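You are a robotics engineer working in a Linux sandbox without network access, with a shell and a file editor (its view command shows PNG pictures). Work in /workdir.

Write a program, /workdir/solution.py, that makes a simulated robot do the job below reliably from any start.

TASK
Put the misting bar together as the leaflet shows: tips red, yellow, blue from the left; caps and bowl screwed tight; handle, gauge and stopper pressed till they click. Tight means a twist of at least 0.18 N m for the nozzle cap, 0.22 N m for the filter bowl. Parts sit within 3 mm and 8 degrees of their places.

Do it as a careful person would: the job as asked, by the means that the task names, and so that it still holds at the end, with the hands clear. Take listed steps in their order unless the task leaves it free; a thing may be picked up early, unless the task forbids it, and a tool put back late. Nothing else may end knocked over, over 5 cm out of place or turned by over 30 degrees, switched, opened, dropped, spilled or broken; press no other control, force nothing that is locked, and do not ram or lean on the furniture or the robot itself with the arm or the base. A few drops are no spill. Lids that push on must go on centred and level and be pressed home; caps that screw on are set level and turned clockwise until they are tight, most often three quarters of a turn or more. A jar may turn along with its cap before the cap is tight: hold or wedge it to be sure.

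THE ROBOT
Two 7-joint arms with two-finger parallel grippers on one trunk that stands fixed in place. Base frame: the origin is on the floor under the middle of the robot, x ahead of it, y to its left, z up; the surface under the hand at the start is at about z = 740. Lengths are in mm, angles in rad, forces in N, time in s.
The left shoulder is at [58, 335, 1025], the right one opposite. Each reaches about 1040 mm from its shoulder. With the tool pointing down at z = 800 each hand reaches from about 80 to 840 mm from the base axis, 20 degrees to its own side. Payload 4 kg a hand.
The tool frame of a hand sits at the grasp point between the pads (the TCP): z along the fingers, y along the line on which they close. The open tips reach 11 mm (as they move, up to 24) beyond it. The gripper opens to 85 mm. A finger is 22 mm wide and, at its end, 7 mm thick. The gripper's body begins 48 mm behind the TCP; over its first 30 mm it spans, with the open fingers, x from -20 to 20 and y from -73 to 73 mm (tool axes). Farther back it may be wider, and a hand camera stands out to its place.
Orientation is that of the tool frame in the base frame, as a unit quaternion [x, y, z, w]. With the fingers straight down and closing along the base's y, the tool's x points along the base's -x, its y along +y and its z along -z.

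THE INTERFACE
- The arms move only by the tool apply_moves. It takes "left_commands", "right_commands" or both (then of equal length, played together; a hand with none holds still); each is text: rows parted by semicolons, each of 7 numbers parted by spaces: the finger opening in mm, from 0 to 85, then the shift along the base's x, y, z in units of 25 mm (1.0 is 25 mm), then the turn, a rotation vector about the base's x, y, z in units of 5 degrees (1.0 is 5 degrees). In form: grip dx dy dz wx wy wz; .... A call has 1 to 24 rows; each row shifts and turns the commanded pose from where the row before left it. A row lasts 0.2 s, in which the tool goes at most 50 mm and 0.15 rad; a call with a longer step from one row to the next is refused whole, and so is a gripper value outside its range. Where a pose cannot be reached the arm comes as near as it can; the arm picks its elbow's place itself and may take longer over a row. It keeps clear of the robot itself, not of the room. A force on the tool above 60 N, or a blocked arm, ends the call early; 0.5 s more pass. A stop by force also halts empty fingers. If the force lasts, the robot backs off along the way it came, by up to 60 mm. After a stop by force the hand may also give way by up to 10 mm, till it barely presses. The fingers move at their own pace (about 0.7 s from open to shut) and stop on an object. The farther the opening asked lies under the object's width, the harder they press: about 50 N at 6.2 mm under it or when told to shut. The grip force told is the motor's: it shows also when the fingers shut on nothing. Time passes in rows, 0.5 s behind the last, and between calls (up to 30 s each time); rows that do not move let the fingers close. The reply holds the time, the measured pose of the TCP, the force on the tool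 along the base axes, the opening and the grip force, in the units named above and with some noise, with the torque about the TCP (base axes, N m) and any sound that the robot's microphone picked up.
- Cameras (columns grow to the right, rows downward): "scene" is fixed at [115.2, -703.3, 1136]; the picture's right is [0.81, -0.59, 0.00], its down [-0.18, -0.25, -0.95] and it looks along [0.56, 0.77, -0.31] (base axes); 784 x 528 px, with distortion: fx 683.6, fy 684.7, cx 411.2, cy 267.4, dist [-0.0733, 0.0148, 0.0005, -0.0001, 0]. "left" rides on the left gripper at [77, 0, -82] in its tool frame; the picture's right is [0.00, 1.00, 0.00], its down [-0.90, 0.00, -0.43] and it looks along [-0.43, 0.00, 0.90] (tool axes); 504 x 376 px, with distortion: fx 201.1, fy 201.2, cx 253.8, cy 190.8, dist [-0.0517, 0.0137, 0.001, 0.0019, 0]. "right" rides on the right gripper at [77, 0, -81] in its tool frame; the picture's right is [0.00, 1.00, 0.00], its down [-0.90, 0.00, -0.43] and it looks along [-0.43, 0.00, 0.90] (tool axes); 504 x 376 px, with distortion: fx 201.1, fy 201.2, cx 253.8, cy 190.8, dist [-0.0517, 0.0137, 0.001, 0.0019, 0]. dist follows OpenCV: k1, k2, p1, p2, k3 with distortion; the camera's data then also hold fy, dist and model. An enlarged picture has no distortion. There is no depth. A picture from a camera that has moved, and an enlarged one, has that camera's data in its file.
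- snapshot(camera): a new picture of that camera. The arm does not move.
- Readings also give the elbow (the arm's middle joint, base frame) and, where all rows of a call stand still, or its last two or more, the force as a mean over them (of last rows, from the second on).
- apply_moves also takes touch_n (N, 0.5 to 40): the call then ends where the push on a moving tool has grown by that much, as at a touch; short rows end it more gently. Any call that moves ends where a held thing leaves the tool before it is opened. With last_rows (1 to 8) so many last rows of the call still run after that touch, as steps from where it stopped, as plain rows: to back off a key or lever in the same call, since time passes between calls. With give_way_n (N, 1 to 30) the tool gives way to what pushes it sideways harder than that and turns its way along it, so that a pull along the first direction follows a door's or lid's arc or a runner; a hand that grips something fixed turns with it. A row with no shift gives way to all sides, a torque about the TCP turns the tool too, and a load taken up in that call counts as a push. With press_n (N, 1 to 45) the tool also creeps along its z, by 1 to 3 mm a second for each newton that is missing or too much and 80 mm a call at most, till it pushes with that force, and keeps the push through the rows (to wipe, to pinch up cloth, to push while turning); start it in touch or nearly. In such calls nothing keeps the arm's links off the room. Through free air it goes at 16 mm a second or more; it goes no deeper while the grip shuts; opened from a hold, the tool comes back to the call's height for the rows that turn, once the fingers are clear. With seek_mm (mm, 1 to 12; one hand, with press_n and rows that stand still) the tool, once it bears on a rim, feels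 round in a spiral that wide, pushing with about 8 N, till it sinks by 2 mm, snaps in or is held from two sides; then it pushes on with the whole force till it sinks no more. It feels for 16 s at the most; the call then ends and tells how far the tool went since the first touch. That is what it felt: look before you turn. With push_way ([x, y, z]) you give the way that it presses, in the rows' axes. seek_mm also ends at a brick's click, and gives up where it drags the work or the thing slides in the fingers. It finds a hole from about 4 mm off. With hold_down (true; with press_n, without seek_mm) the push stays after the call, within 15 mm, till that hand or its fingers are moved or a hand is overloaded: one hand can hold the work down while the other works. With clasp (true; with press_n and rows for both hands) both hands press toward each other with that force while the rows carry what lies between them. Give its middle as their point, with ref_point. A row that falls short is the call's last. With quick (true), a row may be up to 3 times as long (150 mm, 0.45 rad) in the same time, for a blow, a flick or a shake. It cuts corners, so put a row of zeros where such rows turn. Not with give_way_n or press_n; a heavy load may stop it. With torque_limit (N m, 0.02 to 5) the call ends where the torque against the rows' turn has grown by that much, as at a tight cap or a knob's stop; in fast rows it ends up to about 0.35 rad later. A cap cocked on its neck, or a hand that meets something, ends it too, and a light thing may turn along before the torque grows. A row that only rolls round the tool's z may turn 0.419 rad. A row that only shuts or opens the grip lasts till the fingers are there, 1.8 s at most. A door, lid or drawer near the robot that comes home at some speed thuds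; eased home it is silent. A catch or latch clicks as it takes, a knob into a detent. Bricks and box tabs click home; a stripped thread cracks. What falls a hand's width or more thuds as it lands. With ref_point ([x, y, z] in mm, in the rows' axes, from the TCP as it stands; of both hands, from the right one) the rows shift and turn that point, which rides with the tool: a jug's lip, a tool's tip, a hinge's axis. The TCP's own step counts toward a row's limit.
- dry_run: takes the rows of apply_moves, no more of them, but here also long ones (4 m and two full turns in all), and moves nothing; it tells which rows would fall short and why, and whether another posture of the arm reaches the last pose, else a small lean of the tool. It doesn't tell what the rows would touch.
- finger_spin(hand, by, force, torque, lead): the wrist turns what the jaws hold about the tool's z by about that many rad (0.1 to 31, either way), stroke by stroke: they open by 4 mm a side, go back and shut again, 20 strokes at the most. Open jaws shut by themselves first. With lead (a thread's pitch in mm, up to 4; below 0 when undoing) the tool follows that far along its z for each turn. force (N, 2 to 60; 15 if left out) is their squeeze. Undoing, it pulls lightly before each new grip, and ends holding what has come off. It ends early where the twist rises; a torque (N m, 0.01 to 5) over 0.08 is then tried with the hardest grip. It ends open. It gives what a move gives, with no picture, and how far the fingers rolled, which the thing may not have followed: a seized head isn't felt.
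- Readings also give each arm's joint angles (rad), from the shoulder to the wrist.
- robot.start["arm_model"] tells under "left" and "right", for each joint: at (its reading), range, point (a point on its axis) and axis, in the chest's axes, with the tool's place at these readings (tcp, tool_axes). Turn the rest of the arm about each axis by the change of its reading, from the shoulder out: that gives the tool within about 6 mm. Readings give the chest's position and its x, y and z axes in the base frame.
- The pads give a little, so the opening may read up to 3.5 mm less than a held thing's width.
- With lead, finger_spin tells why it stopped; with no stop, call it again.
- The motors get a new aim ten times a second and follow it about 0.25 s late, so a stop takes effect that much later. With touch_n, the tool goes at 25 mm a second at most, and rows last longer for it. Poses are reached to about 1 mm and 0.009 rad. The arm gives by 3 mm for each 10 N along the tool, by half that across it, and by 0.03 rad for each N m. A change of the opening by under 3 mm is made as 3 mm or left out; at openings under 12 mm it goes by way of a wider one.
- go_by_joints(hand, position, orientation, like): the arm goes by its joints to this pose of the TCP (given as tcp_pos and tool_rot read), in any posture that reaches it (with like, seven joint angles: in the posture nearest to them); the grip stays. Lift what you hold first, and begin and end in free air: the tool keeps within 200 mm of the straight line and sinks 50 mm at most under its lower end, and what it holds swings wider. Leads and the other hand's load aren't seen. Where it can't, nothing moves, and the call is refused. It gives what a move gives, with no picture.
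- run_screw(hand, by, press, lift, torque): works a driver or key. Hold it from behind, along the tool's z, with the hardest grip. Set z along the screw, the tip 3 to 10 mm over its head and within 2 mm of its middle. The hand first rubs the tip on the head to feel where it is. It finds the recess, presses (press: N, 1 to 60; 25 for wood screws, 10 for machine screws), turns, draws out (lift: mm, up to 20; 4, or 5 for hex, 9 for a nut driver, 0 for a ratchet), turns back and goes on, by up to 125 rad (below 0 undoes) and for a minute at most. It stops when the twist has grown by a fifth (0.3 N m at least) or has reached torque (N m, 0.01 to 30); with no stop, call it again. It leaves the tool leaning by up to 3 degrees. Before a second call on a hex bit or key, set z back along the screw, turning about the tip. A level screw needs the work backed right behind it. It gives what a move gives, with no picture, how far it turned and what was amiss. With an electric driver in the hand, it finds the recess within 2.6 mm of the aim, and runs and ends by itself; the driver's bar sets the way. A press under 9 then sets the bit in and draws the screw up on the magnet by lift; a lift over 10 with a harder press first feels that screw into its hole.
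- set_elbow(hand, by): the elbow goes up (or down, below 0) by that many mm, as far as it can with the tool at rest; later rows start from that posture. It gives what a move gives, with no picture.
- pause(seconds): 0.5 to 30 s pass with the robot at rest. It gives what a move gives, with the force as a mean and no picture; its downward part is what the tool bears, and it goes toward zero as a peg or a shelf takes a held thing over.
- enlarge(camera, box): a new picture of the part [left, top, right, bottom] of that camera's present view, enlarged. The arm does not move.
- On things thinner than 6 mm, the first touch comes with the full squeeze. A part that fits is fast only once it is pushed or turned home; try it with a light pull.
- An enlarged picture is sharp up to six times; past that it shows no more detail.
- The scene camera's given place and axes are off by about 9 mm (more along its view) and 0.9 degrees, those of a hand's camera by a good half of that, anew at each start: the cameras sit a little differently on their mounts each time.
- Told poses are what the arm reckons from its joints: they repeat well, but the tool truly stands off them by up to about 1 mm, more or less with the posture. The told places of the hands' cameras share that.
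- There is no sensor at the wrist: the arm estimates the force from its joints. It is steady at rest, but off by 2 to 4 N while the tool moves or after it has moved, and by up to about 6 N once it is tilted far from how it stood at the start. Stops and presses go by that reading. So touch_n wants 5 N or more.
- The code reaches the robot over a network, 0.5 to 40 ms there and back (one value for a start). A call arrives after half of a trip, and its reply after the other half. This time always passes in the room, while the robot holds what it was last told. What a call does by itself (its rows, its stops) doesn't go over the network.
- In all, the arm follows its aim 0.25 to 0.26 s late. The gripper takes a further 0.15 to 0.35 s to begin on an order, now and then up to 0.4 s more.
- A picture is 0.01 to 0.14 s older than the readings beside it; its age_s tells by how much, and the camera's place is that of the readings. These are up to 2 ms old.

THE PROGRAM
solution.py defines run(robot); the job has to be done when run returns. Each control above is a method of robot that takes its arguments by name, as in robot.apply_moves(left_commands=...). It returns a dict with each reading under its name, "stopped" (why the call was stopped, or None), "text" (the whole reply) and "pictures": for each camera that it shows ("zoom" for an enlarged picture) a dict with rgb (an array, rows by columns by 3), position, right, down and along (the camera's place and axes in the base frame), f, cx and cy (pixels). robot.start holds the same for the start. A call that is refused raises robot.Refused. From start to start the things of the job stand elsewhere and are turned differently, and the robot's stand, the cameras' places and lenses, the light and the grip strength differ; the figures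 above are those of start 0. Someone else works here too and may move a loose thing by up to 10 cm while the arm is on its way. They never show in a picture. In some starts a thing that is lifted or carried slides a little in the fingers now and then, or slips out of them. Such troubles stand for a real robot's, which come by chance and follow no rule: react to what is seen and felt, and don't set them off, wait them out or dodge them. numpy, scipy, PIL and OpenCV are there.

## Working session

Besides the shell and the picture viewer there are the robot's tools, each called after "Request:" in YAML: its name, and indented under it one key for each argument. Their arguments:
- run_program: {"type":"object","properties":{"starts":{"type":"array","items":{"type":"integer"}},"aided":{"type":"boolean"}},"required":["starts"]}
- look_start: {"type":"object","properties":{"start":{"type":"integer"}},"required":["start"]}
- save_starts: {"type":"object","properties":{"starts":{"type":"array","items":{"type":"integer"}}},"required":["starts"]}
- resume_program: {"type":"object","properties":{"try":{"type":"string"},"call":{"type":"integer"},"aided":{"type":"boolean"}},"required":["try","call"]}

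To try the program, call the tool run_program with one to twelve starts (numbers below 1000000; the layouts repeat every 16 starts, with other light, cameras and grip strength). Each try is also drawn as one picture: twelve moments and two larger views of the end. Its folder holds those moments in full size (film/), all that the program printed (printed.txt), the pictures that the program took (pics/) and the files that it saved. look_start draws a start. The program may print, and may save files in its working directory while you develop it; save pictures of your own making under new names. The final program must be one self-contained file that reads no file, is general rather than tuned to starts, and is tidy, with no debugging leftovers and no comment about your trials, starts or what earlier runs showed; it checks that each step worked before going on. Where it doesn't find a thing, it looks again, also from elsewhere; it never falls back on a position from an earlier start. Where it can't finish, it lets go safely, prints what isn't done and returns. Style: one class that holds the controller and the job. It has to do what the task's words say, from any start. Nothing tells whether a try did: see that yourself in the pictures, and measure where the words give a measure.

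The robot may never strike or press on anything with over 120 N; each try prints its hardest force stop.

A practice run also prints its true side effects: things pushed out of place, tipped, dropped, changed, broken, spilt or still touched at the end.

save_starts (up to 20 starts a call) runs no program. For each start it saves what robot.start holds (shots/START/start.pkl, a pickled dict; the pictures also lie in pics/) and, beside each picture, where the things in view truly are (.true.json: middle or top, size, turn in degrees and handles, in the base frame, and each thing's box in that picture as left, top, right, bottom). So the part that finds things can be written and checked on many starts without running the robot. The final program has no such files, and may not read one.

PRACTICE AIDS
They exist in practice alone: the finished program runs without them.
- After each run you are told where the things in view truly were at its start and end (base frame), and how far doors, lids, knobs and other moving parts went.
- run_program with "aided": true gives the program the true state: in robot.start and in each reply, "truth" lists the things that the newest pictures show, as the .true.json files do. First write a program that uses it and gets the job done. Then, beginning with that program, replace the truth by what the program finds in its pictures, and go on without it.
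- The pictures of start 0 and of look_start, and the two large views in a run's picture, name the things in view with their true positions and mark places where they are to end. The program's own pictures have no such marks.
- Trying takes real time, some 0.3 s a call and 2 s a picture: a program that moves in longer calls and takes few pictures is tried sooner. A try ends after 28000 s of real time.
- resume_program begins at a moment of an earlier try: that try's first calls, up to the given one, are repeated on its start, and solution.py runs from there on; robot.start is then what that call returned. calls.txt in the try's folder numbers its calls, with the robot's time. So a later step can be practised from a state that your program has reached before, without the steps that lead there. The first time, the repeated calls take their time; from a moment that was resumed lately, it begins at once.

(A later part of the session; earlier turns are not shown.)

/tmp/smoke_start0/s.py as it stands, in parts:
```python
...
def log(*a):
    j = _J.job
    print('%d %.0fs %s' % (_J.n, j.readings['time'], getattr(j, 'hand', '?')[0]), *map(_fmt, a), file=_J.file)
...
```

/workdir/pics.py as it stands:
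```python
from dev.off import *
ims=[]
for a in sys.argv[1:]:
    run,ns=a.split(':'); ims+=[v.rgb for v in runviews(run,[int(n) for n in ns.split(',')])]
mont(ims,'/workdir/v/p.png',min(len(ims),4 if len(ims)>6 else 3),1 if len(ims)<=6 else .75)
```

Request:
run_program:
  starts: [1600,1602,1603,1607,1609,1612,1613,1615]
  aided: true

```text
start 1600: the program ran to its end; ended at 176 s after 181 calls; force stops 0; side effects: none; picture: runs/016_start1600/film.png
truly, at the start (base frame, mm): nozzle strainer middle [543.0, -130.0, 754.0], turned -3.0 degrees; nozzle strainer middle [856.0, -126.0, 754.0], turned 141.0 degrees; nozzle strainer middle [383.0, -138.0, 754.0], turned -40.0 degrees; red spray tip middle [645.0, -151.0, 752.0], turned -160.0 degrees; yellow spray tip middle [615.0, 6.0, 764.0], turned -42.0 degrees; blue spray tip middle [611.0, -242.0, 752.0], turned -110.0 degrees; sealing ring middle [706.0, 384.0, 776.0], turned -93.0 degrees; filter cartridge middle [441.0, 227.0, 769.0], turned 106.0 degrees; nozzle cap middle [434.0, -225.0, 752.0], turned 179.0 degrees; nozzle cap middle [667.0, -343.0, 752.0], turned -79.0 degrees; nozzle cap middle [485.0, 52.0, 752.0], turned -56.0 degrees; filter bowl middle [499.0, 581.0, 764.0], turned 80.0 degrees; valve handle middle [786.0, 223.0, 749.0], turned -148.0 degrees; pressure gauge middle [493.0, 350.0, 761.0], turned -75.0 degrees; drain stopper middle [495.0, 272.0, 747.0], turned -161.0 degrees; gauge holder middle [703.0, 316.0, 758.0], turned -93.0 degrees
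truly, at the end (base frame, mm): nozzle strainer middle [543.0, -130.0, 754.0], turned -3.0 degrees; nozzle strainer middle [856.0, -126.0, 754.0], turned 141.0 degrees; nozzle strainer middle [383.0, -138.0, 754.0], turned -40.0 degrees; red spray tip middle [645.0, -151.0, 752.0], turned -160.0 degrees; yellow spray tip middle [615.0, 6.0, 764.0], turned -42.0 degrees; blue spray tip middle [611.0, -242.0, 752.0], turned -110.0 degrees; sealing ring middle [589.0, 288.0, 803.0], turned -103.0 degrees; filter cartridge middle [441.0, 227.0, 769.0], turned 106.0 degrees; nozzle cap middle [434.0, -225.0, 752.0], turned 179.0 degrees; nozzle cap middle [667.0, -343.0, 752.0], turned -79.0 degrees; nozzle cap middle [485.0, 52.0, 752.0], turned -56.0 degrees; filter bowl middle [499.0, 581.0, 764.0], turned 80.0 degrees; valve handle middle [786.0, 223.0, 749.0], turned -148.0 degrees; pressure gauge middle [493.0, 350.0, 761.0], turned -75.0 degrees; drain stopper middle [495.0, 272.0, 747.0], turned -161.0 degrees
8 mishaps;

start 1602: the program ran to its end; ended at 204 s after 168 calls; force stops 0; side effects: none; picture: runs/016_start1602/film.png
truly, at the start (base frame, mm): nozzle strainer middle [440.0, -307.0, 754.0], turned -132.0 degrees; nozzle strainer middle [457.0, -539.0, 754.0], turned -168.0 degrees; nozzle strainer middle [772.0, -212.0, 754.0], turned 126.0 degrees; red spray tip middle [760.0, -424.0, 748.0], turned 82.0 degrees; yellow spray tip middle [765.0, -341.0, 752.0], turned -142.0 degrees; blue spray tip middle [665.0, -525.0, 752.0], turned 88.0 degrees; sealing ring middle [754.0, 4.0, 776.0], turned -91.0 degrees; filter cartridge middle [493.0, 52.0, 769.0], turned 114.0 degrees; nozzle cap middle [468.0, -199.0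, 752.0], turned -59.0 degrees; nozzle cap middle [537.0, -427.0, 752.0], turned 3.0 degrees; nozzle cap middle [735.0, -506.0, 752.0], turned -162.0 degrees; filter bowl middle [541.0, 242.0, 764.0], turned 55.0 degrees; valve handle middle [648.0, -186.0, 749.0], turned 172.0 degrees; pressure gauge middle [662.0, -91.0, 761.0], turned 170.0 degrees; drain stopper middle [701.0, -238.0, 747.0], turned 136.0 degrees; green spray tip middle [632.0, -348.0, 770.0], turned -99.0 degrees
truly, at the end (base frame, mm): nozzle strainer middle [440.0, -307.0, 754.0], turned -132.0 degrees; nozzle strainer middle [457.0, -539.0, 754.0], turned -168.0 degrees; nozzle strainer middle [772.0, -212.0, 754.0], turned 126.0 degrees; red spray tip middle [760.0, -424.0, 748.0], turned 82.0 degrees; yellow spray tip middle [765.0, -341.0, 752.0], turned -142.0 degrees; blue spray tip middle [665.0, -525.0, 752.0], turned 88.0 degrees; sealing ring middle [620.0, 60.0, 805.0], turned -84.0 degrees; filter cartridge middle [493.0, 52.0, 769.0], turned 114.0 degrees; nozzle cap middle [468.0, -199.0, 752.0], turned -59.0 degrees; nozzle cap middle [537.0, -427.0, 752.0], turned 3.0 degrees; nozzle cap middle [735.0, -506.0, 752.0], turned -162.0 degrees; filter bowl middle [541.0, 242.0, 764.0], turned 55.0 degrees; valve handle middle [648.0, -186.0, 749.0], turned 172.0 degrees; pressure gauge middle [662.0, -91.0, 761.0], turned 170.0 degrees; drain stopper middle [701.0, -238.0, 747.0], turned 136.0 degrees; green spray tip middle [632.0, -348.0, 770.0], turned -99.0 degrees
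8 mishaps;

start 1603: the program ran to its end; ended at 271 s after 295 calls; force stops 0; side effects: none; picture: runs/016_start1603/film.png
truly, at the start (base frame, mm): nozzle strainer middle [489.0, -143.0, 754.0], turned -41.0 degrees; nozzle strainer middle [751.0, -10.0, 754.0], turned -52.0 degrees; nozzle strainer middle [571.0, -329.0, 754.0], turned -48.0 degrees; red spray tip middle [596.0, -268.0, 748.0], turned -163.0 degrees; yellow spray tip middle [719.0, -51.0, 752.0], turned -169.0 degrees; blue spray tip middle [808.0, -315.0, 752.0], turned 54.0 degrees; sealing ring middle [758.0, 280.0, 776.0], turned -92.0 degrees; filter cartridge middle [563.0, 254.0, 769.0], turned 30.0 degrees; nozzle cap middle [846.0, -150.0, 752.0], turned -127.0 degrees; nozzle cap middle [536.0, -246.0, 752.0], turned -161.0 degrees; nozzle cap middle [481.0, 53.0, 752.0], turned -99.0 degrees; filter bowl middle [488.0, 332.0, 764.0], turned 71.0 degrees; valve handle middle [524.0, 164.0, 749.0], turned 58.0 degrees; pressure gauge middle [768.0, 47.0, 761.0], turned 86.0 degrees; drain stopper middle [701.0, 70.0, 747.0], turned 29.0 degrees; gauge holder middle [756.0, 212.0, 758.0], turned -92.0 degrees
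truly, at the end (base frame, mm): nozzle strainer middle [489.0, -143.0, 754.0], turned -41.0 degrees; nozzle strainer middle [751.0, -10.0, 754.0], turned -52.0 degrees; nozzle strainer middle [571.0, -329.0, 754.0], turned -48.0 degrees; red spray tip middle [596.0, -268.0, 748.0], turned -163.0 degrees; yellow spray tip middle [719.0, -51.0, 752.0], turned -169.0 degrees; blue spray tip middle [808.0, -315.0, 752.0], turned 54.0 degrees; sealing ring middle [718.0, 276.0, 759.0], turned -5.0 degrees; filter cartridge middle [563.0, 254.0, 769.0], turned 30.0 degrees; nozzle cap middle [846.0, -150.0, 752.0], turned -127.0 degrees; nozzle cap middle [536.0, -246.0, 752.0], turned -161.0 degrees; nozzle cap middle [481.0, 53.0, 752.0], turned -99.0 degrees; filter bowl middle [488.0, 332.0, 764.0], turned 71.0 degrees; valve handle middle [524.0, 164.0, 749.0], turned 58.0 degrees; pressure gauge middle [768.0, 47.0, 761.0], turned 86.0 degrees; drain stopper middle [701.0, 70.0, 747.0], turned 29.0 degrees
8 mishaps;

start 1607: the program ran to its end; ended at 314 s after 344 calls; force stops 0; side effects: none; picture: runs/016_start1607/film.png
truly, at the start (base frame, mm): nozzle strainer middle [481.0, -168.0, 754.0], turned 133.0 degrees; nozzle strainer middle [776.0, -134.0, 754.0], turned 10.0 degrees; nozzle strainer middle [652.0, -160.0, 754.0], turned -41.0 degrees; red spray tip middle [677.0, -322.0, 752.0], turned -8.0 degrees; yellow spray tip middle [760.0, -178.0, 752.0], turned -115.0 degrees; blue spray tip middle [582.0, -401.0, 752.0], turned -90.0 degrees; sealing ring middle [703.0, 148.0, 776.0], turned -85.0 degrees; filter cartridge middle [369.0, 254.0, 769.0], turned 44.0 degrees; nozzle cap middle [380.0, -364.0, 752.0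], turned 37.0 degrees; nozzle cap middle [496.0, -353.0, 752.0], turned 122.0 degrees; nozzle cap middle [671.0, -490.0, 752.0], turned -44.0 degrees; filter bowl middle [429.0, 53.0, 764.0], turned 23.0 degrees; valve handle middle [563.0, 259.0, 749.0], turned 55.0 degrees; pressure gauge middle [792.0, -26.0, 761.0], turned 121.0 degrees; drain stopper middle [506.0, -252.0, 747.0], turned 156.0 degrees; gauge holder middle [709.0, 80.0, 758.0], turned -85.0 degrees
truly, at the end (base frame, mm): nozzle strainer middle [481.0, -168.0, 754.0], turned 133.0 degrees; nozzle strainer middle [776.0, -134.0, 754.0], turned 10.0 degrees; nozzle strainer middle [652.0, -160.0, 754.0], turned -41.0 degrees; red spray tip middle [677.0, -322.0, 752.0], turned -8.0 degrees; yellow spray tip middle [760.0, -178.0, 752.0], turned -115.0 degrees; blue spray tip middle [582.0, -401.0, 752.0], turned -90.0 degrees; sealing ring middle [751.0, 166.0, 760.0], turned -52.0 degrees; filter cartridge middle [369.0, 254.0, 769.0], turned 44.0 degrees; nozzle cap middle [380.0, -364.0, 752.0], turned 37.0 degrees; nozzle cap middle [496.0, -353.0, 752.0], turned 122.0 degrees; nozzle cap middle [671.0, -490.0, 752.0], turned -44.0 degrees; filter bowl middle [429.0, 53.0, 764.0], turned 23.0 degrees; valve handle middle [563.0, 259.0, 749.0], turned 55.0 degrees; pressure gauge middle [792.0, -26.0, 761.0], turned 121.0 degrees; drain stopper middle [506.0, -252.0, 747.0], turned 156.0 degrees
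8 mishaps;

start 1609: the program ran to its end; ended at 158 s after 163 calls; force stops 0; side effects: none; picture: runs/016_start1609/film.png
truly, at the start (base frame, mm): nozzle strainer middle [618.0, -104.0, 754.0], turned 28.0 degrees; nozzle strainer middle [557.0, -22.0, 754.0], turned 96.0 degrees; nozzle strainer middle [870.0, 191.0, 754.0], turned -128.0 degrees; red spray tip middle [736.0, -99.0, 764.0], turned -147.0 degrees; yellow spray tip middle [818.0, 99.0, 752.0], turned 104.0 degrees; blue spray tip middle [756.0, -168.0, 752.0], turned 51.0 degrees; sealing ring middle [749.0, 393.0, 776.0], turned -69.0 degrees; filter cartridge middle [457.0, 190.0, 769.0], turned -111.0 degrees; nozzle cap middle [723.0, -273.0, 752.0], turned -94.0 degrees; nozzle cap middle [701.0, -185.0, 752.0], turned 47.0 degrees; nozzle cap middle [729.0, 96.0, 752.0], turned -53.0 degrees; filter bowl middle [484.0, 366.0, 764.0], turned 154.0 degrees; valve handle middle [827.0, 121.0, 749.0], turned -159.0 degrees; pressure gauge middle [653.0, 385.0, 761.0], turned -152.0 degrees; drain stopper middle [517.0, 163.0, 747.0], turned -1.0 degrees; gauge holder middle [773.0, 329.0, 758.0], turned -69.0 degrees
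truly, at the end (base frame, mm): nozzle strainer middle [618.0, -104.0, 754.0], turned 28.0 degrees; nozzle strainer middle [557.0, -22.0, 754.0], turned 96.0 degrees; nozzle strainer middle [870.0, 191.0, 754.0], turned -128.0 degrees; red spray tip middle [736.0, -99.0, 764.0], turned -147.0 degrees; yellow spray tip middle [818.0, 99.0, 752.0], turned 104.0 degrees; blue spray tip middle [756.0, -168.0, 752.0], turned 51.0 degrees; sealing ring middle [612.0, 309.0, 805.0], turned -102.0 degrees; filter cartridge middle [457.0, 190.0, 769.0], turned -111.0 degrees; nozzle cap middle [723.0, -273.0, 752.0], turned -94.0 degrees; nozzle cap middle [701.0, -185.0, 752.0], turned 47.0 degrees; nozzle cap middle [729.0, 96.0, 752.0], turned -53.0 degrees; filter bowl middle [484.0, 366.0, 764.0], turned 154.0 degrees; valve handle middle [827.0, 121.0, 749.0], turned -159.0 degrees; pressure gauge middle [653.0, 385.0, 761.0], turned -152.0 degrees; drain stopper middle [517.0, 163.0, 747.0], turned -1.0 degrees
8 mishaps;

start 1612: the program ran to its end; ended at 361 s after 280 calls; force stops 0; side effects: none; picture: runs/016_start1612/film.png
truly, at the start (base frame, mm): nozzle strainer middle [550.0, -239.0, 754.0], turned -137.0 degrees; nozzle strainer middle [376.0, -383.0, 754.0], turned -78.0 degrees; nozzle strainer middle [851.0, -208.0, 754.0], turned -47.0 degrees; red spray tip middle [600.0, -338.0, 752.0], turned -108.0 degrees; yellow spray tip middle [677.0, -71.0, 764.0], turned -37.0 degrees; blue spray tip middle [642.0, -422.0, 752.0], turned -170.0 degrees; sealing ring middle [829.0, 117.0, 776.0], turned -97.0 degrees; filter cartridge middle [748.0, 430.0, 769.0], turned 35.0 degrees; nozzle cap middle [515.0, -495.0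, 752.0], turned -154.0 degrees; nozzle cap middle [724.0, -530.0, 752.0], turned 42.0 degrees; nozzle cap middle [428.0, -199.0, 752.0], turned 157.0 degrees; filter bowl middle [832.0, 261.0, 764.0], turned 127.0 degrees; valve handle middle [754.0, 165.0, 749.0], turned -177.0 degrees; pressure gauge middle [501.0, -3.0, 761.0], turned -163.0 degrees; drain stopper middle [526.0, 207.0, 747.0], turned -102.0 degrees; green spray tip middle [707.0, -280.0, 770.0], turned -99.0 degrees
truly, at the end (base frame, mm): nozzle strainer middle [550.0, -239.0, 754.0], turned -137.0 degrees; nozzle strainer middle [376.0, -383.0, 754.0], turned -78.0 degrees; nozzle strainer middle [851.0, -208.0, 754.0], turned -47.0 degrees; red spray tip middle [600.0, -338.0, 752.0], turned -108.0 degrees; yellow spray tip middle [677.0, -71.0, 764.0], turned -37.0 degrees; blue spray tip middle [642.0, -422.0, 752.0], turned -170.0 degrees; sealing ring middle [829.0, 117.0, 776.0], turned -97.0 degrees; filter cartridge middle [748.0, 430.0, 769.0], turned 35.0 degrees; nozzle cap middle [515.0, -495.0, 752.0], turned -154.0 degrees; nozzle cap middle [724.0, -530.0, 752.0], turned 42.0 degrees; nozzle cap middle [428.0, -199.0, 752.0], turned 157.0 degrees; filter bowl middle [832.0, 261.0, 764.0], turned 127.0 degrees; valve handle middle [655.0, 45.0, 804.0], turned -99.0 degrees; pressure gauge middle [644.0, -21.0, 809.0], turned -101.0 degrees; drain stopper middle [598.0, -302.0, 804.0], turned 158.0 degrees
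2 mishaps;

start 1613: the program ran to its end; ended at 245 s after 197 calls; force stops 0; side effects: none; picture: runs/016_start1613/film.png
truly, at the start (base frame, mm): nozzle strainer middle [1017.0, -78.0, 754.0], turned -43.0 degrees; nozzle strainer middle [695.0, -123.0, 754.0], turned -125.0 degrees; nozzle strainer middle [688.0, -289.0, 754.0], turned 143.0 degrees; red spray tip middle [634.0, -79.0, 764.0], turned -51.0 degrees; yellow spray tip middle [741.0, 76.0, 752.0], turned 55.0 degrees; blue spray tip middle [765.0, -194.0, 770.0], turned -86.0 degrees; sealing ring middle [736.0, 423.0, 776.0], turned -83.0 degrees; filter cartridge middle [548.0, 183.0, 769.0], turned -151.0 degrees; nozzle cap middle [535.0, -214.0, 752.0], turned -37.0 degrees; nozzle cap middle [812.0, 72.0, 752.0], turned -18.0 degrees; nozzle cap middle [522.0, -86.0, 752.0], turned -118.0 degrees; filter bowl middle [647.0, 423.0, 764.0], turned 62.0 degrees; valve handle middle [588.0, -61.0, 749.0], turned 177.0 degrees; pressure gauge middle [562.0, 495.0, 761.0], turned -95.0 degrees; drain stopper middle [770.0, 179.0, 747.0], turned -28.0 degrees; gauge holder middle [745.0, 355.0, 758.0], turned -83.0 degrees
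truly, at the end (base frame, mm): nozzle strainer middle [1017.0, -78.0, 754.0], turned -43.0 degrees; nozzle strainer middle [695.0, -123.0, 754.0], turned -125.0 degrees; nozzle strainer middle [688.0, -289.0, 754.0], turned 143.0 degrees; red spray tip middle [634.0, -79.0, 764.0], turned -51.0 degrees; yellow spray tip middle [741.0, 76.0, 752.0], turned 55.0 degrees; blue spray tip middle [765.0, -194.0, 770.0], turned -86.0 degrees; sealing ring middle [736.0, 423.0, 776.0], turned -83.0 degrees; filter cartridge middle [548.0, 183.0, 769.0], turned -151.0 degrees; nozzle cap middle [535.0, -214.0, 752.0], turned -37.0 degrees; nozzle cap middle [812.0, 72.0, 752.0], turned -18.0 degrees; nozzle cap middle [522.0, -86.0, 752.0], turned -118.0 degrees; filter bowl middle [647.0, 423.0, 764.0], turned 62.0 degrees; valve handle middle [627.0, 254.0, 804.0], turned -84.0 degrees; pressure gauge middle [636.0, 188.0, 809.0], turned -82.0 degrees; drain stopper middle [672.0, -94.0, 804.0], turned -130.0 degrees
0 mishaps;

start 1615: the program ran to its end; ended at 223 s after 196 calls; force stops 0; side effects: none; picture: runs/016_start1615/film.png
truly, at the start (base frame, mm): nozzle strainer middle [421.0, -216.0, 754.0], turned -16.0 degrees; nozzle strainer middle [860.0, -189.0, 754.0], turned -164.0 degrees; nozzle strainer middle [689.0, -502.0, 754.0], turned -9.0 degrees; red spray tip middle [634.0, -384.0, 752.0], turned -161.0 degrees; yellow spray tip middle [774.0, -200.0, 752.0], turned 140.0 degrees; blue spray tip middle [799.0, -448.0, 748.0], turned 39.0 degrees; sealing ring middle [814.0, 153.0, 776.0], turned -82.0 degrees; filter cartridge middle [442.0, 21.0, 769.0], turned 32.0 degrees; nozzle cap middle [575.0, -559.0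, 752.0], turned 79.0 degrees; nozzle cap middle [380.0, -305.0, 752.0], turned -30.0 degrees; nozzle cap middle [411.0, -512.0, 752.0], turned -81.0 degrees; filter bowl middle [664.0, 301.0, 764.0], turned -29.0 degrees; valve handle middle [678.0, 190.0, 749.0], turned 60.0 degrees; pressure gauge middle [695.0, -180.0, 761.0], turned 91.0 degrees; drain stopper middle [778.0, -20.0, 747.0], turned -169.0 degrees; green spray tip middle [681.0, -330.0, 770.0], turned -104.0 degrees
truly, at the end (base frame, mm): nozzle strainer middle [421.0, -216.0, 754.0], turned -16.0 degrees; nozzle strainer middle [860.0, -189.0, 754.0], turned -164.0 degrees; nozzle strainer middle [689.0, -502.0, 754.0], turned -9.0 degrees; red spray tip middle [634.0, -384.0, 752.0], turned -161.0 degrees; yellow spray tip middle [774.0, -200.0, 752.0], turned 140.0 degrees; blue spray tip middle [799.0, -448.0, 748.0], turned 39.0 degrees; sealing ring middle [814.0, 153.0, 776.0], turned -82.0 degrees; filter cartridge middle [442.0, 21.0, 769.0], turned 32.0 degrees; nozzle cap middle [575.0, -559.0, 752.0], turned 79.0 degrees; nozzle cap middle [380.0, -305.0, 752.0], turned -30.0 degrees; nozzle cap middle [411.0, -512.0, 752.0], turned -81.0 degrees; filter bowl middle [664.0, 301.0, 764.0], turned -29.0 degrees; valve handle middle [653.0, -7.0, 804.0], turned 79.0 degrees; pressure gauge middle [640.0, -73.0, 809.0], turned -101.0 degrees; drain stopper middle [584.0, -351.0, 804.0], turned -9.0 degrees
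0 mishaps;
```

```bash
cd /workdir; cat > lg.sh <<'EOF'
#!/bin/bash
# lg.sh run width [grep -v pattern]
sed -n '/=== STEP/,$p' runs/$1/log.txt | grep -v '^   ' | grep -v "${3:-^$}" | sed 's/ \+/ /g; s/\[ /[/g' | cut -c1-${2:-260}
EOF
chmod +x lg.sh; ./lg.sh 016_start1600 330 ' dry ' | head -32; echo; ./lg.sh 016_start1603 330 ' dry ' | head -24
```

```text
86 45s r === STEP ring filter real 229 cpu 33
89 80s l way left 0.33 failed 0 ([736.1 383.6 795.6] sl6@0 yaw180) None
92 84s l confirm <ring [705.2 383.6 775.8] t1 h-3 s0.73 |err[-0.8 -0.4 -0.2] t0 y-93> <ring [705.7 383.8 775.9] t0 h-3 s0.89 |err[-0.3 -0.2 -0.1] t0 y-93>
95 90s l sink 0.56 [-1.1 -0.7 1.8]
98 93s l tipped [<ring [709.3 384.1 774.3] t22 h-180 s0.92 |err[-0.7 0.1 0.3] t22 y-97> <ring [705.7 384.1 775.9] t4 h-3 s0.59 |err[-4.3 0.1 1.9] t22 y-97>]
99 93s l way left 2.28 failed 0 ([686.2 384.6 802. ] sl12@-1 yaw-91) ([559.2 287. 844.1] sl12@-15 yaw-105)
102 96s l confirm <ring [709.3 384.1 774.3] t22 h-180 s0.92 |err[-0.7 0.1 0.3] t22 y-97> <ring [709.1 384.3 774.5] t22 h-180 s0.85 |err[-0.9 0.3 0.5] t22 y-97>
103 99s l sink -0.96 [-0.7 -0.6 1.6]
104 100s l ! apply_moves stopped in row 1 (left hand): the held thing left the tool; the commanded pose is now the [] ([685.2 385.1 802.7] sl13@-1 yaw-91)
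104 100s l gripped True 7.70 0.0 37.0 [-0.6 0.3 0.6]
ring: the fingers didn't get hold of it
108 104s l way left 4.09 failed 0 ([689.7 417.9 954. ] sl18@-60 yaw120) None
117 109s l way left 5.35 failed 0 ([666.3 458.4 938.8] sl18@-60 yaw-60) None
126 116s l found nearby [<ring [712.7 383.6 774.2] t19 h30 s0.69 |err[-1.3 0.6 0.2] t20 y-99>]
127 116s l way left 1.77 failed 0 ([689.3 381.1 800.8] sl12@6 yaw-84) ([560.3 286.7 844.3] sl9@-15 yaw-105)
130 120s l confirm <ring [712.7 383.6 774.2] t19 h30 s0.69 |err[-1.3 0.6 0.2] t20 y-99> <ring [712.6 382.8 774.2] t20 h30 s0.86 |err[-1.4 -0.2 0.2] t20 y-99>
131 122s l sink -0.47 [-2. 1.3 3.4]
132 124s l gripped True 7.70 7.0 44.9 [0.2 -1.4 0.9]
136 127s l load <ring [582. 280.5 861.2] t22 h1 s0.00 |err[-1. -8.5 5.2] t41 y-113> [<ring [581.9 281.5 861.1] t18 h3 s0.21 |err[-1.1 -7.5 5.1] t41 y-113> <ring [585.8 284.5 853.2] t31 h2 s0.38 |err[2.8 -4.5 -2.8] t41 y-113>] shift [5.6 0.9 8. ] turn [9.3 -0.1 0. ]
137 127s l base filter [-0.6 -0.9 0. ] 0.82 0.26
139 130s l sink -1.10 [-2.5 0.6 6.6]
139 130s l put ring 0 gap -1.10
142 133s l seated <ring [581.6 281. 798. ] t0 h2 s0.00 |err[-7.4 -7. -5. ] t33 y-103> <ring [581.5 282.2 799.2] t3 h2 s0.33 |err[-7.5 -5.8 -3.8] t33 y-103> 0.46 True
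143 133s l way left 0.37 failed 0 ([575.7 317. 908.9] sl18@-90 yaw180) None
147 136s l way left 0.58 failed 0 ([545.5 286.9 908.9] sl18@-0 yaw90) None
150 139s l perched <ring [587.3 288.3 805.1] t34 h-2 s0.78 |err[-1.7 0.3 2.1] t33 y-103> False
ring: it sits askew
ring: no hand gets hold of it
155 146s l seated <ring [581.6 281. 798. ] t0 h2 s0.00 |err[-7.4 -7. -5. ] t33 y-103> <ring [581.3 281.2 798.1] t5 h2 s0.24 |err[-7.7 -6.8 -4.9] t33 y-103> 0.38 True
156 146s l way left 0.37 failed 0 ([575.7 317. 908.9] sl18@-90 yaw180) None
160 150s l way left 0.57 failed 0 ([545.5 286.9 908.9] sl18@-0 yaw90) None
163 154s l perched <ring [587.4 288.2 804.6] t34 h-2 s0.83 |err[-1.6 0.2 1.6] t33 y-103> False

86 46s r === STEP ring filter real 231 cpu 32
89 81s l way left 0.06 failed 0 ([784.7 279.8 798.2] sl12@0 yaw180) None
92 85s l confirm <ring [756.4 279.9 777.8] t0 h0 s0.71 |err[-1.6 -0.1 1.8] t0 y-92> <ring [758.7 280.3 777.7] t0 h0 s0.86 |err[0.7 0.3 1.7] t0 y-92>
95 90s l sink -0.06 [-0.1 0.1 0.8]
98 93s l tipped [<ring [762.1 277.9 775.7] t22 h-176 s0.78 |err[0.1 -0.1 1.7] t22 y-87> <ring [758.6 279.5 776.7] t7 h0 s0.54 |err[-3.4 1.5 2.7] t22 y-87>]
99 93s l way left 2.22 failed 0 ([741.8 288.9 803.3] sl12@-28 yaw-118) ([609.1 222.6 844.1] sl12@-45 yaw-135)
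102 96s l confirm <ring [762.1 277.9 775.7] t22 h-176 s0.78 |err[0.1 -0.1 1.7] t22 y-87> <ring [761.9 278.4 775.6] t22 h-176 s0.85 |err[-0.1 0.4 1.6] t22 y-87>
103 99s l sink -0.37 [1.8 -1.9 -0.5]
104 100s l gripped True 7.70 6.7 43.3 [0.7 -0.2 1.2]
108 103s l load <ring [624.6 206.2 859.7] t22 h167 s0.00 |err[0.6 -13.8 12.7] t67 y-105> [<ring [625.3 205.6 860.1] t20 h167 s0.18 |err[1.3 -14.4 13.1] t67 y-105> <ring [623.4 203.4 853.6] t23 h167 s0.20 |err[-0.6 -16.6 6.6] t67 y-105>] shift [0. 1. -0.2] turn [-1.6 0.1 0. ]
109 103s l base filter [0.1 -0.8 0. ] 0.79 0.34
ring: the arm fell short
113 108s l sink 97.80 [-1.7 -1.7 3. ]
115 110s l sink 98.90 [-1.2 1. 1.7]
118 113s l way left 0.13 failed 0 ([708. 301.2 953. ] sl18@-60 yaw90) None
127 118s l way left 1.44 failed 0 ([696.8 345.2 938.8] sl18@-60 yaw-60) None
136 126s l found nearby [<ring [717.8 275.7 760.2] t131 h-180 s0.76 |err[-0.2 -0.3 1.2] t49 y-4>]
137 126s l way left 5.95 failed 0 ([731. 275.9 796.1] sl0@-2 yaw-90) ([598.1 198.9 842.2] sl27@15 yaw105)
140 130s l confirm <ring [717.8 275.7 760.2] t131 h-180 s0.76 |err[-0.2 -0.3 1.2] t49 y-4> <ring [718.1 276. 760.2] t131 h-180 s0.83 |err[0.1 0. 1.2] t49 y-4>
141 133s l sink 4.51 [-0.9 -0.1 5.9]
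143 135s l sink 4.41 [-1.8 -0.2 5.9]
143 135s l gripped False 7.70 16.8 0.0 [1.5 0.1 4.4]
ring: the fingers didn't get hold of it
147 139s l way left 0.09 failed 0 ([698.7 309.6 954. ] sl18@-60 yaw120) None
```

```bash
cd /workdir; for s in 1602 1607 1609; do ./lg.sh 016_start$s 250 ' dry \| sink\| base\|way left [0-9.]* failed [0-9]* ([^)]*) None' | head -16; echo; done; ./lg.sh 016_start1612 200 ' dry \| sink\| base\|seated\|confirm\| load\|gripped' | head -40
```

```text
87 53s r === STEP ring filter real 233 cpu 30
88 53s r way right 0.49 failed 0 ([772.7 15.6 797. ] sl24@30 yaw-150) None
91 83s r confirm <ring [753.1 4.2 775.9] t1 h-0 s0.71 |err[-0.9 0.2 -0.1] t0 y-91> <ring [753.7 4.2 775.9] t1 h-0 s0.84 |err[-0.3 0.2 -0.1] t0 y-91>
97 92s r tipped [<ring [758.7 7.5 774. ] t16 h-151 s0.93 |err[-0.3 -0.5 0. ] t20 y-95> <ring [754.2 5.9 775.8] t29 h-2 s0.34 |err[-4.8 -2.1 1.8] t20 y-95>]
98 92s r way right 2.28 failed 0 ([738.1 -8.1 799.1] sl18@37 yaw-53) ([601.4 43.8 844.1] sl12@45 yaw-45)
101 95s r confirm <ring [758.7 7.5 774. ] t16 h-151 s0.93 |err[-0.3 -0.5 0. ] t20 y-95> <ring [756.7 7.8 774.7] t16 h-151 s0.74 |err[-2.3 -0.2 0.7] t20 y-95>
103 99s r gripped True 7.70 4.8 38.8 [-0. 1.4 2.7]
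107 102s r load <ring [617. 59.3 861.7] t22 h-135 s0.00 |err[-6. 3.3 0.7] t25 y-92> [<ring [617. 59. 861.7] t23 h-137 s0.41 |err[-6. 3. 0.7] t25 y-92> <ring [623.2 56.2 860. ] t24 h-139 s0.90 |err[0.2 0.2 -1. ] t25 y-92>] shift [-6.9 1.1 1.6] turn [1
110 105s r put ring 0 gap -0.32
113 108s r seated <ring [617.8 60.1 798. ] t0 h-10 s0.00 |err[-2.2 0.1 -7. ] t17 y-84> <ring [616.7 60.2 798. ] t5 h-10 s0.37 |err[-3.3 0.2 -7. ] t17 y-84> 0.28 True
114 108s r way right 0.37 failed 0 ([594.7 31.8 908.9] sl18@60 yaw150) None
119 114s r way right 0.57 failed 0 ([581.7 54.2 908.9] sl18@-0 yaw-90) None
122 118s r perched <ring [620. 60.3 804.4] t17 h-10 s0.83 |err[0. 0.3 -0.6] t17 y-84> False
ring: it sits askew
ring: no hand gets hold of it
127 134s r seated <ring [617.8 60.1 798. ] t0 h-10 s0.00 |err[-2.2 0.1 -7. ] t17 y-84> <ring [617.8 60.1 798. ] t0 h-10 s0.00 |err[-2.2 0.1 -7. ] t17 y-84> 0.00 True

86 47s r === STEP ring filter real 224 cpu 33
92 85s l confirm <ring [702.7 148.2 777.6] t1 h-0 s0.75 |err[-0.3 0.2 1.6] t0 y-85> <ring [704.3 147.1 777.5] t0 h-1 s0.87 |err[1.3 -0.9 1.5] t0 y-85>
98 94s l tipped [<ring [707.9 147.4 775.5] t22 h163 s0.93 |err[0.9 -0.6 1.5] t22 y-82> <ring [704.7 147.5 777. ] t4 h-0 s0.58 |err[-2.3 -0.5 3. ] t22 y-82>]
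99 94s l way left 2.22 failed 0 ([684.8 147.1 803.1] sl12@1 yaw91) ([556.9 98.5 844.1] sl12@-15 yaw75)
102 97s l confirm <ring [707.9 147.4 775.5] t22 h163 s0.93 |err[0.9 -0.6 1.5] t22 y-82> <ring [706.9 147.4 775.2] t22 h163 s0.82 |err[-0.1 -0.6 1.2] t22 y-82>
104 101s l ! apply_moves stopped in row 1 (left hand): the held thing left the tool; the commanded pose is now the [] ([683.7 147.7 803. ] sl12@-2 yaw91)
104 101s l gripped True 7.70 0.0 39.0 [-0.1 0.3 0.1]
ring: the fingers didn't get hold of it
125 112s l found nearby [<ring [720.4 160.4 774.6] t22 h30 s0.62 |err[0.4 -0.6 0.6] t20 y-54>]
126 112s l way left 2.13 failed 0 ([698.6 152.6 802.1] sl12@20 yaw110) ([556.3 92.5 844.1] sl12@-0 yaw90)
129 117s l confirm <ring [720.4 160.4 774.6] t22 h30 s0.62 |err[0.4 -0.6 0.6] t20 y-54> <ring [719.7 159.7 774.5] t20 h30 s0.81 |err[-0.3 -1.3 0.5] t20 y-54>
131 121s l gripped True 7.70 0.0 39.1 [-0.3 0.7 -0.3]
ring: the fingers didn't get hold of it
152 133s l found nearby []
152 133s l SURVEY
209 159s r surroundings [<white tray [746.3 -309.2 751.6] t0 h5 s0.89>

84 46s r === STEP ring filter real 198 cpu 28
90 80s l confirm <ring [747.2 393.2 775.9] t1 h-1 s0.71 |err[-1.8 0.2 -0.1] t0 y-69> <ring [748.2 393.3 775.9] t0 h-1 s0.87 |err[-0.8 0.3 -0.1] t0 y-69>
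96 89s l tipped [<ring [753.4 394.7 773.6] t22 h-178 s0.81 |err[-1.6 -0.3 -0.4] t20 y-60> <ring [748.4 393.7 775.8] t19 h-3 s0.31 |err[-6.6 -1.3 1.8] t20 y-60>]
97 89s l way left 2.27 failed 0 ([730.7 398.6 801.3] sl12@-10 yaw-100) ([589.2 325.6 844.1] sl12@-30 yaw-120)
100 92s l confirm <ring [753.4 394.7 773.6] t22 h-178 s0.81 |err[-1.6 -0.3 -0.4] t20 y-60> <ring [753.5 396.1 773.4] t22 h-178 s0.73 |err[-1.5 1.1 -0.6] t20 y-60>
102 96s l gripped True 7.70 4.8 45.1 [0.4 0.8 1.5]
106 99s l load <ring [608.4 313.8 861.4] t22 h166 s0.00 |err[3.4 10.8 -2.6] t27 y-97> [<ring [607.8 313.8 861.5] t22 h167 s0.26 |err[2.8 10.8 -2.5] t27 y-97> <ring [603.5 307. 862.9] t13 h165 s0.60 |err[-1.5 4. -1.1] t27 y-97>] shift [-8.1 -1. -2. ] 
109 102s l put ring 0 gap 1.31
112 104s l seated <ring [609.3 314.1 798. ] t0 h13 s0.00 |err[-2.7 5.1 -7. ] t20 y-102> <ring [609.9 314.8 798.3] t1 h13 s0.38 |err[-2.1 5.8 -6.7] t20 y-102> 0.46 True
120 110s l perched <ring [611.2 309.5 805.3] t20 h12 s0.87 |err[-0.8 0.5 0.3] t20 y-102> False
ring: it sits askew
ring: no hand gets hold of it
125 118s l seated <ring [609.3 314.1 798. ] t0 h13 s0.00 |err[-2.7 5.1 -7. ] t20 y-102> <ring [608.5 314.5 797.7] t1 h12 s0.35 |err[-3.5 5.5 -7.3] t20 y-102> 0.38 True
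133 125s l perched <ring [611.1 309.3 805.3] t20 h14 s0.86 |err[-0.9 0.3 0.3] t20 y-102> False
ring: it sits askew
ring: no hand gets hold of it

87 52s r === STEP handle valve real 243 cpu 33
90 87s l way left 3.31 failed 0 ([753.9 168. 768.4] sl15@-83 yaw92) ([652.9 46. 823.7] sl15@-9 yaw171)
102 103s l put handle 0 gap 0.43
106 106s l way left 0.01 failed 0 ([654.9 45.7 834.5] sl0@0 yaw81) None
112 114s l ! apply_moves ['heard: snap'] ([655.5 45.7 833. ] sl0@0 yaw81)
113 115s l pressed 30 1 [1.3 0.4 -1.5] [-10.1 5.4 29.2]
117 119s l === STEP gauge gauge real 387 cpu 35
118 119s l way left 0.24 failed 0 ([497.6 -0.4 787.7] sl15@-28 yaw152) ([641.2 -22.8 836.9] sl15@36 yaw-144)
130 137s l put gauge 0 gap 1.06
136 144s r way right 0.08 failed 0 ([644.4 -20.5 855.2] sl0@0 yaw-9) None
142 153s r ! apply_moves ['heard: snap'] ([645.5 -21. 854.1] sl0@-4 yaw-9)
143 154s r pressed 30 2 [1. 0. -1.1] [-8.3 -4. 29.2]
147 158s r === STEP stopper drain real 475 cpu 38
150 162s l way left 4.09 failed 0 ([530.6 227.3 767.2] sl15@-102 yaw-102) ([581.3 -292.8 824.3] sl75@-24 yaw156)
166 190s l ! apply_moves stopped in row 2 (left hand): it sank and bears again, or is held from two sides; the comm [] ([581.8 -293.3 834. ] sl78@-24 yaw156)
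166 190s l seek 7, 1.393, 2.412]
right_elbow: [34.3, -341.0, 1445.0]
left joints allow a turn about the tool's z of: [1.745, -4.363]
the left tool went since the first touch: [-3.4, 2.8, -5.4]
chest position: [0.2, 0.1, 1025.0]
chest axes: [[1.0, 0.0, 0.0], [0.0, 1.0, 0.0], [0.0, 0.0, 1.0]]
stopped in row 2 (left hand): it sank and bears again, or is held from two sides; the commanded pose is now the measured one [-3.7 0.9 15.6]
166 190s l put stopper 0 gap 15.60
177 207s l ! apply_moves stopped in row 2 (left hand): it sank and bears again, or is held from two sides; the comm ["left hand out of reach, approached as far as the arm can: row 2 (row 2: the arm wo
177 207s l seek 0.037, 1.393, 2.412]
right_elbow: [34.3, -341.0, 1445.0]
left joints allow a turn about the tool's z of: [0.0, 0.0]
the left tool went since the first touch: [-4.0, 0.8, -14.7]
chest position: [0.2, 0.1, 1025.0]
chest axes: [[1.0, 0.0, 0.0], [0.0, 1.0, 0.0], [0.0, 0.0, 1.0]]
stopped in row 2 (left hand): it sank and bears again, or is held from two sides; the commanded pose is now the measured one [-4.7 0.8 4.7]
177 207s l put stopper 1 gap 4.69
187 220s l ! apply_moves stopped in row 2 (left hand): it sank and bears again, or is held from two sides; the comm ["left hand out of reach, approached as far as the arm can: row 2 (row 2: the arm wo
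187 220s l seek 0.037, 1.393, 2.412]
right_elbow: [34.3, -341.0, 1445.0]
left joints allow a turn about the tool's z of: [0.0, 0.0]
the left tool went since the first touch: [-4.2, 0.8, -14.7]
chest position: [0.2, 0.1, 1025.0]
chest axes: [[1.0, 0.0, 0.0], [0.0, 1.0, 0.0], [0.0, 0.0, 1.0]]
stopped in row 2 (left hand): it sank and bears again, or is held from two sides; the commanded pose is now the measured one [-4.6 0.8 4.6]
```

```bash
cd /workdir; python3 pics.py 016_start1600:102,136,142 016_start1603:102,108,109
```

```text
(no output)
```

View /workdir/v/p.png

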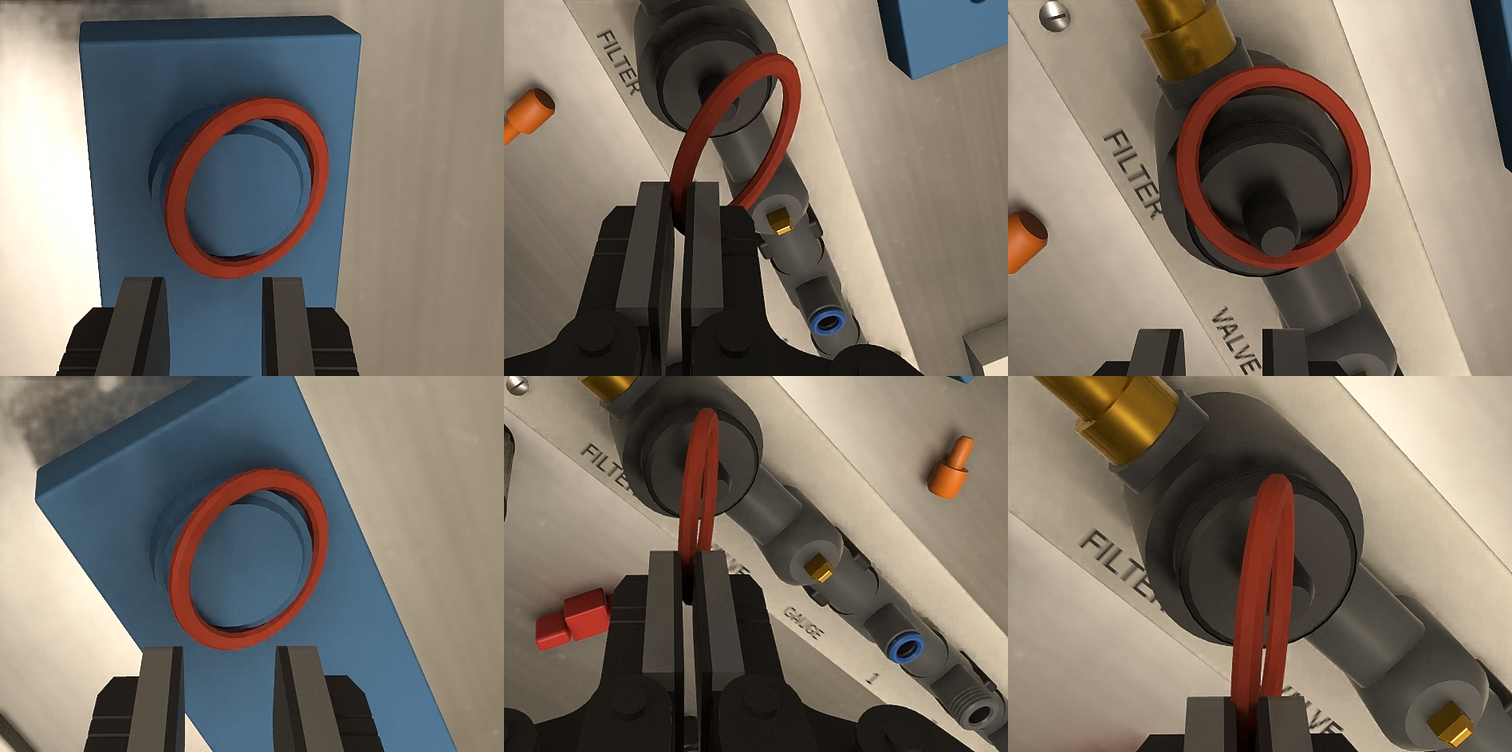

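```bash
cd /workdir; ./lg.sh 016_start1612 420 '^[a-z]*_\|^chest\|^left joints\|^the left\|^stopped' | sed -n '/STEP stopper/,$p' | cut -c1-420 | head -44; python3 pics.py 016_start1612:159,170 016_start1613:$(grep ' load <stopper' runs/016_start1613/log.txt | cut -d' ' -f1)
```

```text
147 158s r === STEP stopper drain real 475 cpu 38
150 162s l way left 4.09 failed 0 ([530.6 227.3 767.2] sl15@-102 yaw-102) ([581.3 -292.8 824.3] sl75@-24 yaw156)
154 168s l confirm <stopper [526.6 208.3 747.3] t90 h-102 s0.87 |err[0.6 1.3 0.3] t90 y-102> <stopper [525.9 208.3 747.5] t90 h79 s0.85 |err[-0.1 1.3 0.5] t90 y-102>
155 171s l sink 0.15 [0.5 -0.4 -0.4]
156 173s l gripped True 14.80 14.9 48.5 [-0.5 -0.1 0.5]
160 179s l load <stopper [600.2 -301.4 865.6] t0 h-24 s0.00 |err[1.2 0.6 1.6] t1 y157> [<stopper [598.9 -301.4 865.9] t1 h-24 s0.34 |err[-0.1 0.6 1.9] t1 y157> <stopper [594.8 -299.5 870.5] t3 h-24 s0.43 |err[-4.2 2.5 6.5] t1 y157>] shift [3.2 0.5 -6.8] turn [-0. -3.4 -0.1]
161 179s l base drain [0. 0. 0.] 0.00 0.00
163 182s l sink 24.80 [-1. 1.8 -3.3]
165 184s l sink 24.70 [-1.5 1. -3.4]
166 190s l ! apply_moves stopped in row 2 (left hand): it sank and bears again, or is held from two sides; the comm [] ([581.8 -293.3 834. ] sl78@-24 yaw156)
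166 190s l seek 7, 1.393, 2.412]
166 190s l put stopper 0 gap 15.60
171 193s l load <stopper [600. -301.2 864.7] t0 h-24 s0.00 |err[-3. 1.8 4.7] t5 y148> [<stopper [600.3 -301.3 864.6] t6 h-24 s0.50 |err[-2.7 1.7 4.6] t5 y148> <stopper [601.5 -301.9 863.6] t5 h-24 s0.56 |err[-1.5 1.1 3.6] t5 y148>] shift [0. -0.1 0.3] turn [-0. -6.7 -0.2]
172 193s l base drain [0. 0. 0.] 0.00 0.00
174 197s l sink 23.69 [-0.6 0.8 -3.6]
176 202s l sink 23.59 [-0.9 1. -1.9]
177 207s l ! apply_moves stopped in row 2 (left hand): it sank and bears again, or is held from two sides; the comm ["left hand out of reach, approached as far as the arm can: row 2 (row 2: the arm would meet the robot's body; short by 0.0 mm and 0.0 rad)"] ([579.2 -292.8 821.2] sl86@-23 yaw156)
177 207s l seek 0.037, 1.393, 2.412]
177 207s l put stopper 1 gap 4.69
181 209s l load <stopper [599.2 -300.5 866.2] t0 h-24 s0.00 |err[-3.8 2.5 5.2] t1 y145> [<stopper [599.2 -300.6 865.8] t2 h-24 s0.35 |err[-3.8 2.4 4.8] t1 y145> <stopper [603.9 -302.8 862.3] t1 h-24 s0.43 |err[0.9 0.2 1.3] t1 y145>] shift [-0.4 0.1 0. ] turn [0. -2.4 0.1]
182 209s l base drain [0. 0. 0.] 0.00 0.00
184 212s l sink 23.59 [-0.5 0.9 -3.2]
186 215s l sink 23.59 [0.2 0.5 -3.5]
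187 220s l ! apply_moves stopped in row 2 (left hand): it sank and bears again, or is held from two sides; the comm ["left hand out of reach, approached as far as the arm can: row 2 (row 2: the arm would meet the robot's body; short by 0.0 mm and 0.0 rad)"] ([579.3 -292.8 821.1] sl86@-24 yaw156)
187 220s l seek 0.037, 1.393, 2.412]
187 220s l put stopper 2 gap 4.59
191 230s l sink 3.95 [-0.2 0.6 0.4]
stopper: it doesn't go in
195 234s l way left 4.09 failed 0 ([530.6 227.3 767.2] sl15@-102 yaw-102) ([581.3 -292.8 824.3] sl75@-24 yaw156)
198 235s l confirm <stopper [526.6 208.3 747.3] t90 h-102 s0.87 |err[1.6 1.3 -0.7] t90 y168> <stopper [524.4 207.7 747.5] t90 h79 s0.85 |err[-0.6 0.7 -0.5] t90 y168>
199 238s l sink -0.14 [0.7 0.8 -0.1]
200 239s l gripped True 14.80 14.9 48.3 [-0.1 -0.4 -0.1]
204 246s l load <stopper [601.6 -302. 866.9] t0 h-24 s0.00 |err[0.6 1. 0.9] t1 y134> [<stopper [600.5 -302.1 868. ] t1 h-24 s0.34 |err[-0.5 0.9 2. ] t1 y134> <stopper [597. -300.4 871.9] t3 h-24 s0.43 |err[-4. 2.6 5.9] t1 y134>] shift [3.6 0.5 -5.9] turn [-0. -3.2 -0.7]
205 246s l base drain [0. 0. 0.] 0.00 0.00
207 250s l sink 24.90 [-1.7 1.7 -2. ]
209 252s l sink 25.00 [-1.2 0.8 -2.8]
210 258s l ! apply_moves stopped in row 2 (left hand): it sank and bears again, or is held from two sides; the comm [] ([579.7 -292.7 824.4] sl79@-24 yaw156)
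210 258s l seek , 1.393, 2.412]
210 258s l put stopper 0 gap 6.30
214 260s l load <stopper [600.2 -300.7 865.2] t0 h-24 s0.00 |err[-3.8 2.3 6.2] t1 y137> [<stopper [600. -300.6 864.6] t2 h-24 s0.41 |err[-4. 2.4 5.6] t1 y137> <stopper [606.1 -303.7 858.4] t3 h-24 s0.39 |err[2.1 -0.7 -0.6] t1 y137>] shift [-0.6 0. -0. ] turn [-0. -1.8 -0.4]
215 260s l base drain [0. 0. 0.] 0.00 0.00
217 263s l sink 23.94 [-1.5 0.9 -3.3]
219 266s l sink 24.04 [-0.4 1.1 -2. ]
220 274s l ! apply_moves stopped in row 2 (left hand): it sank and bears again, or is held from two sides; the comm [] ([580.2 -291.9 823.3] sl81@-25 yaw155)Traceback (most recent call last):
  File "/workdir/pics.py", line 4, in <module>
    run,ns=a.split(':'); ims+=[v.rgb for v in runviews(run,[int(n) for n in ns.split(',')])]
                                              ~~~~~~~~^^^^^^^^^^^^^^^^^^^^^^^^^^^^^^^^^^^^^
  File "/workdir/dev/off.py", line 54, in runviews
    k=[i for i,m in enumerate(metas) if m['n']==n][0]; m=metas[k]; p=dict(m['pic'])
      ~~~~~~~~~~~~~~~~~~~~~~~~~~~~~~~~~~~~~~~~~~~~^^^
IndexError: list index out of range
```

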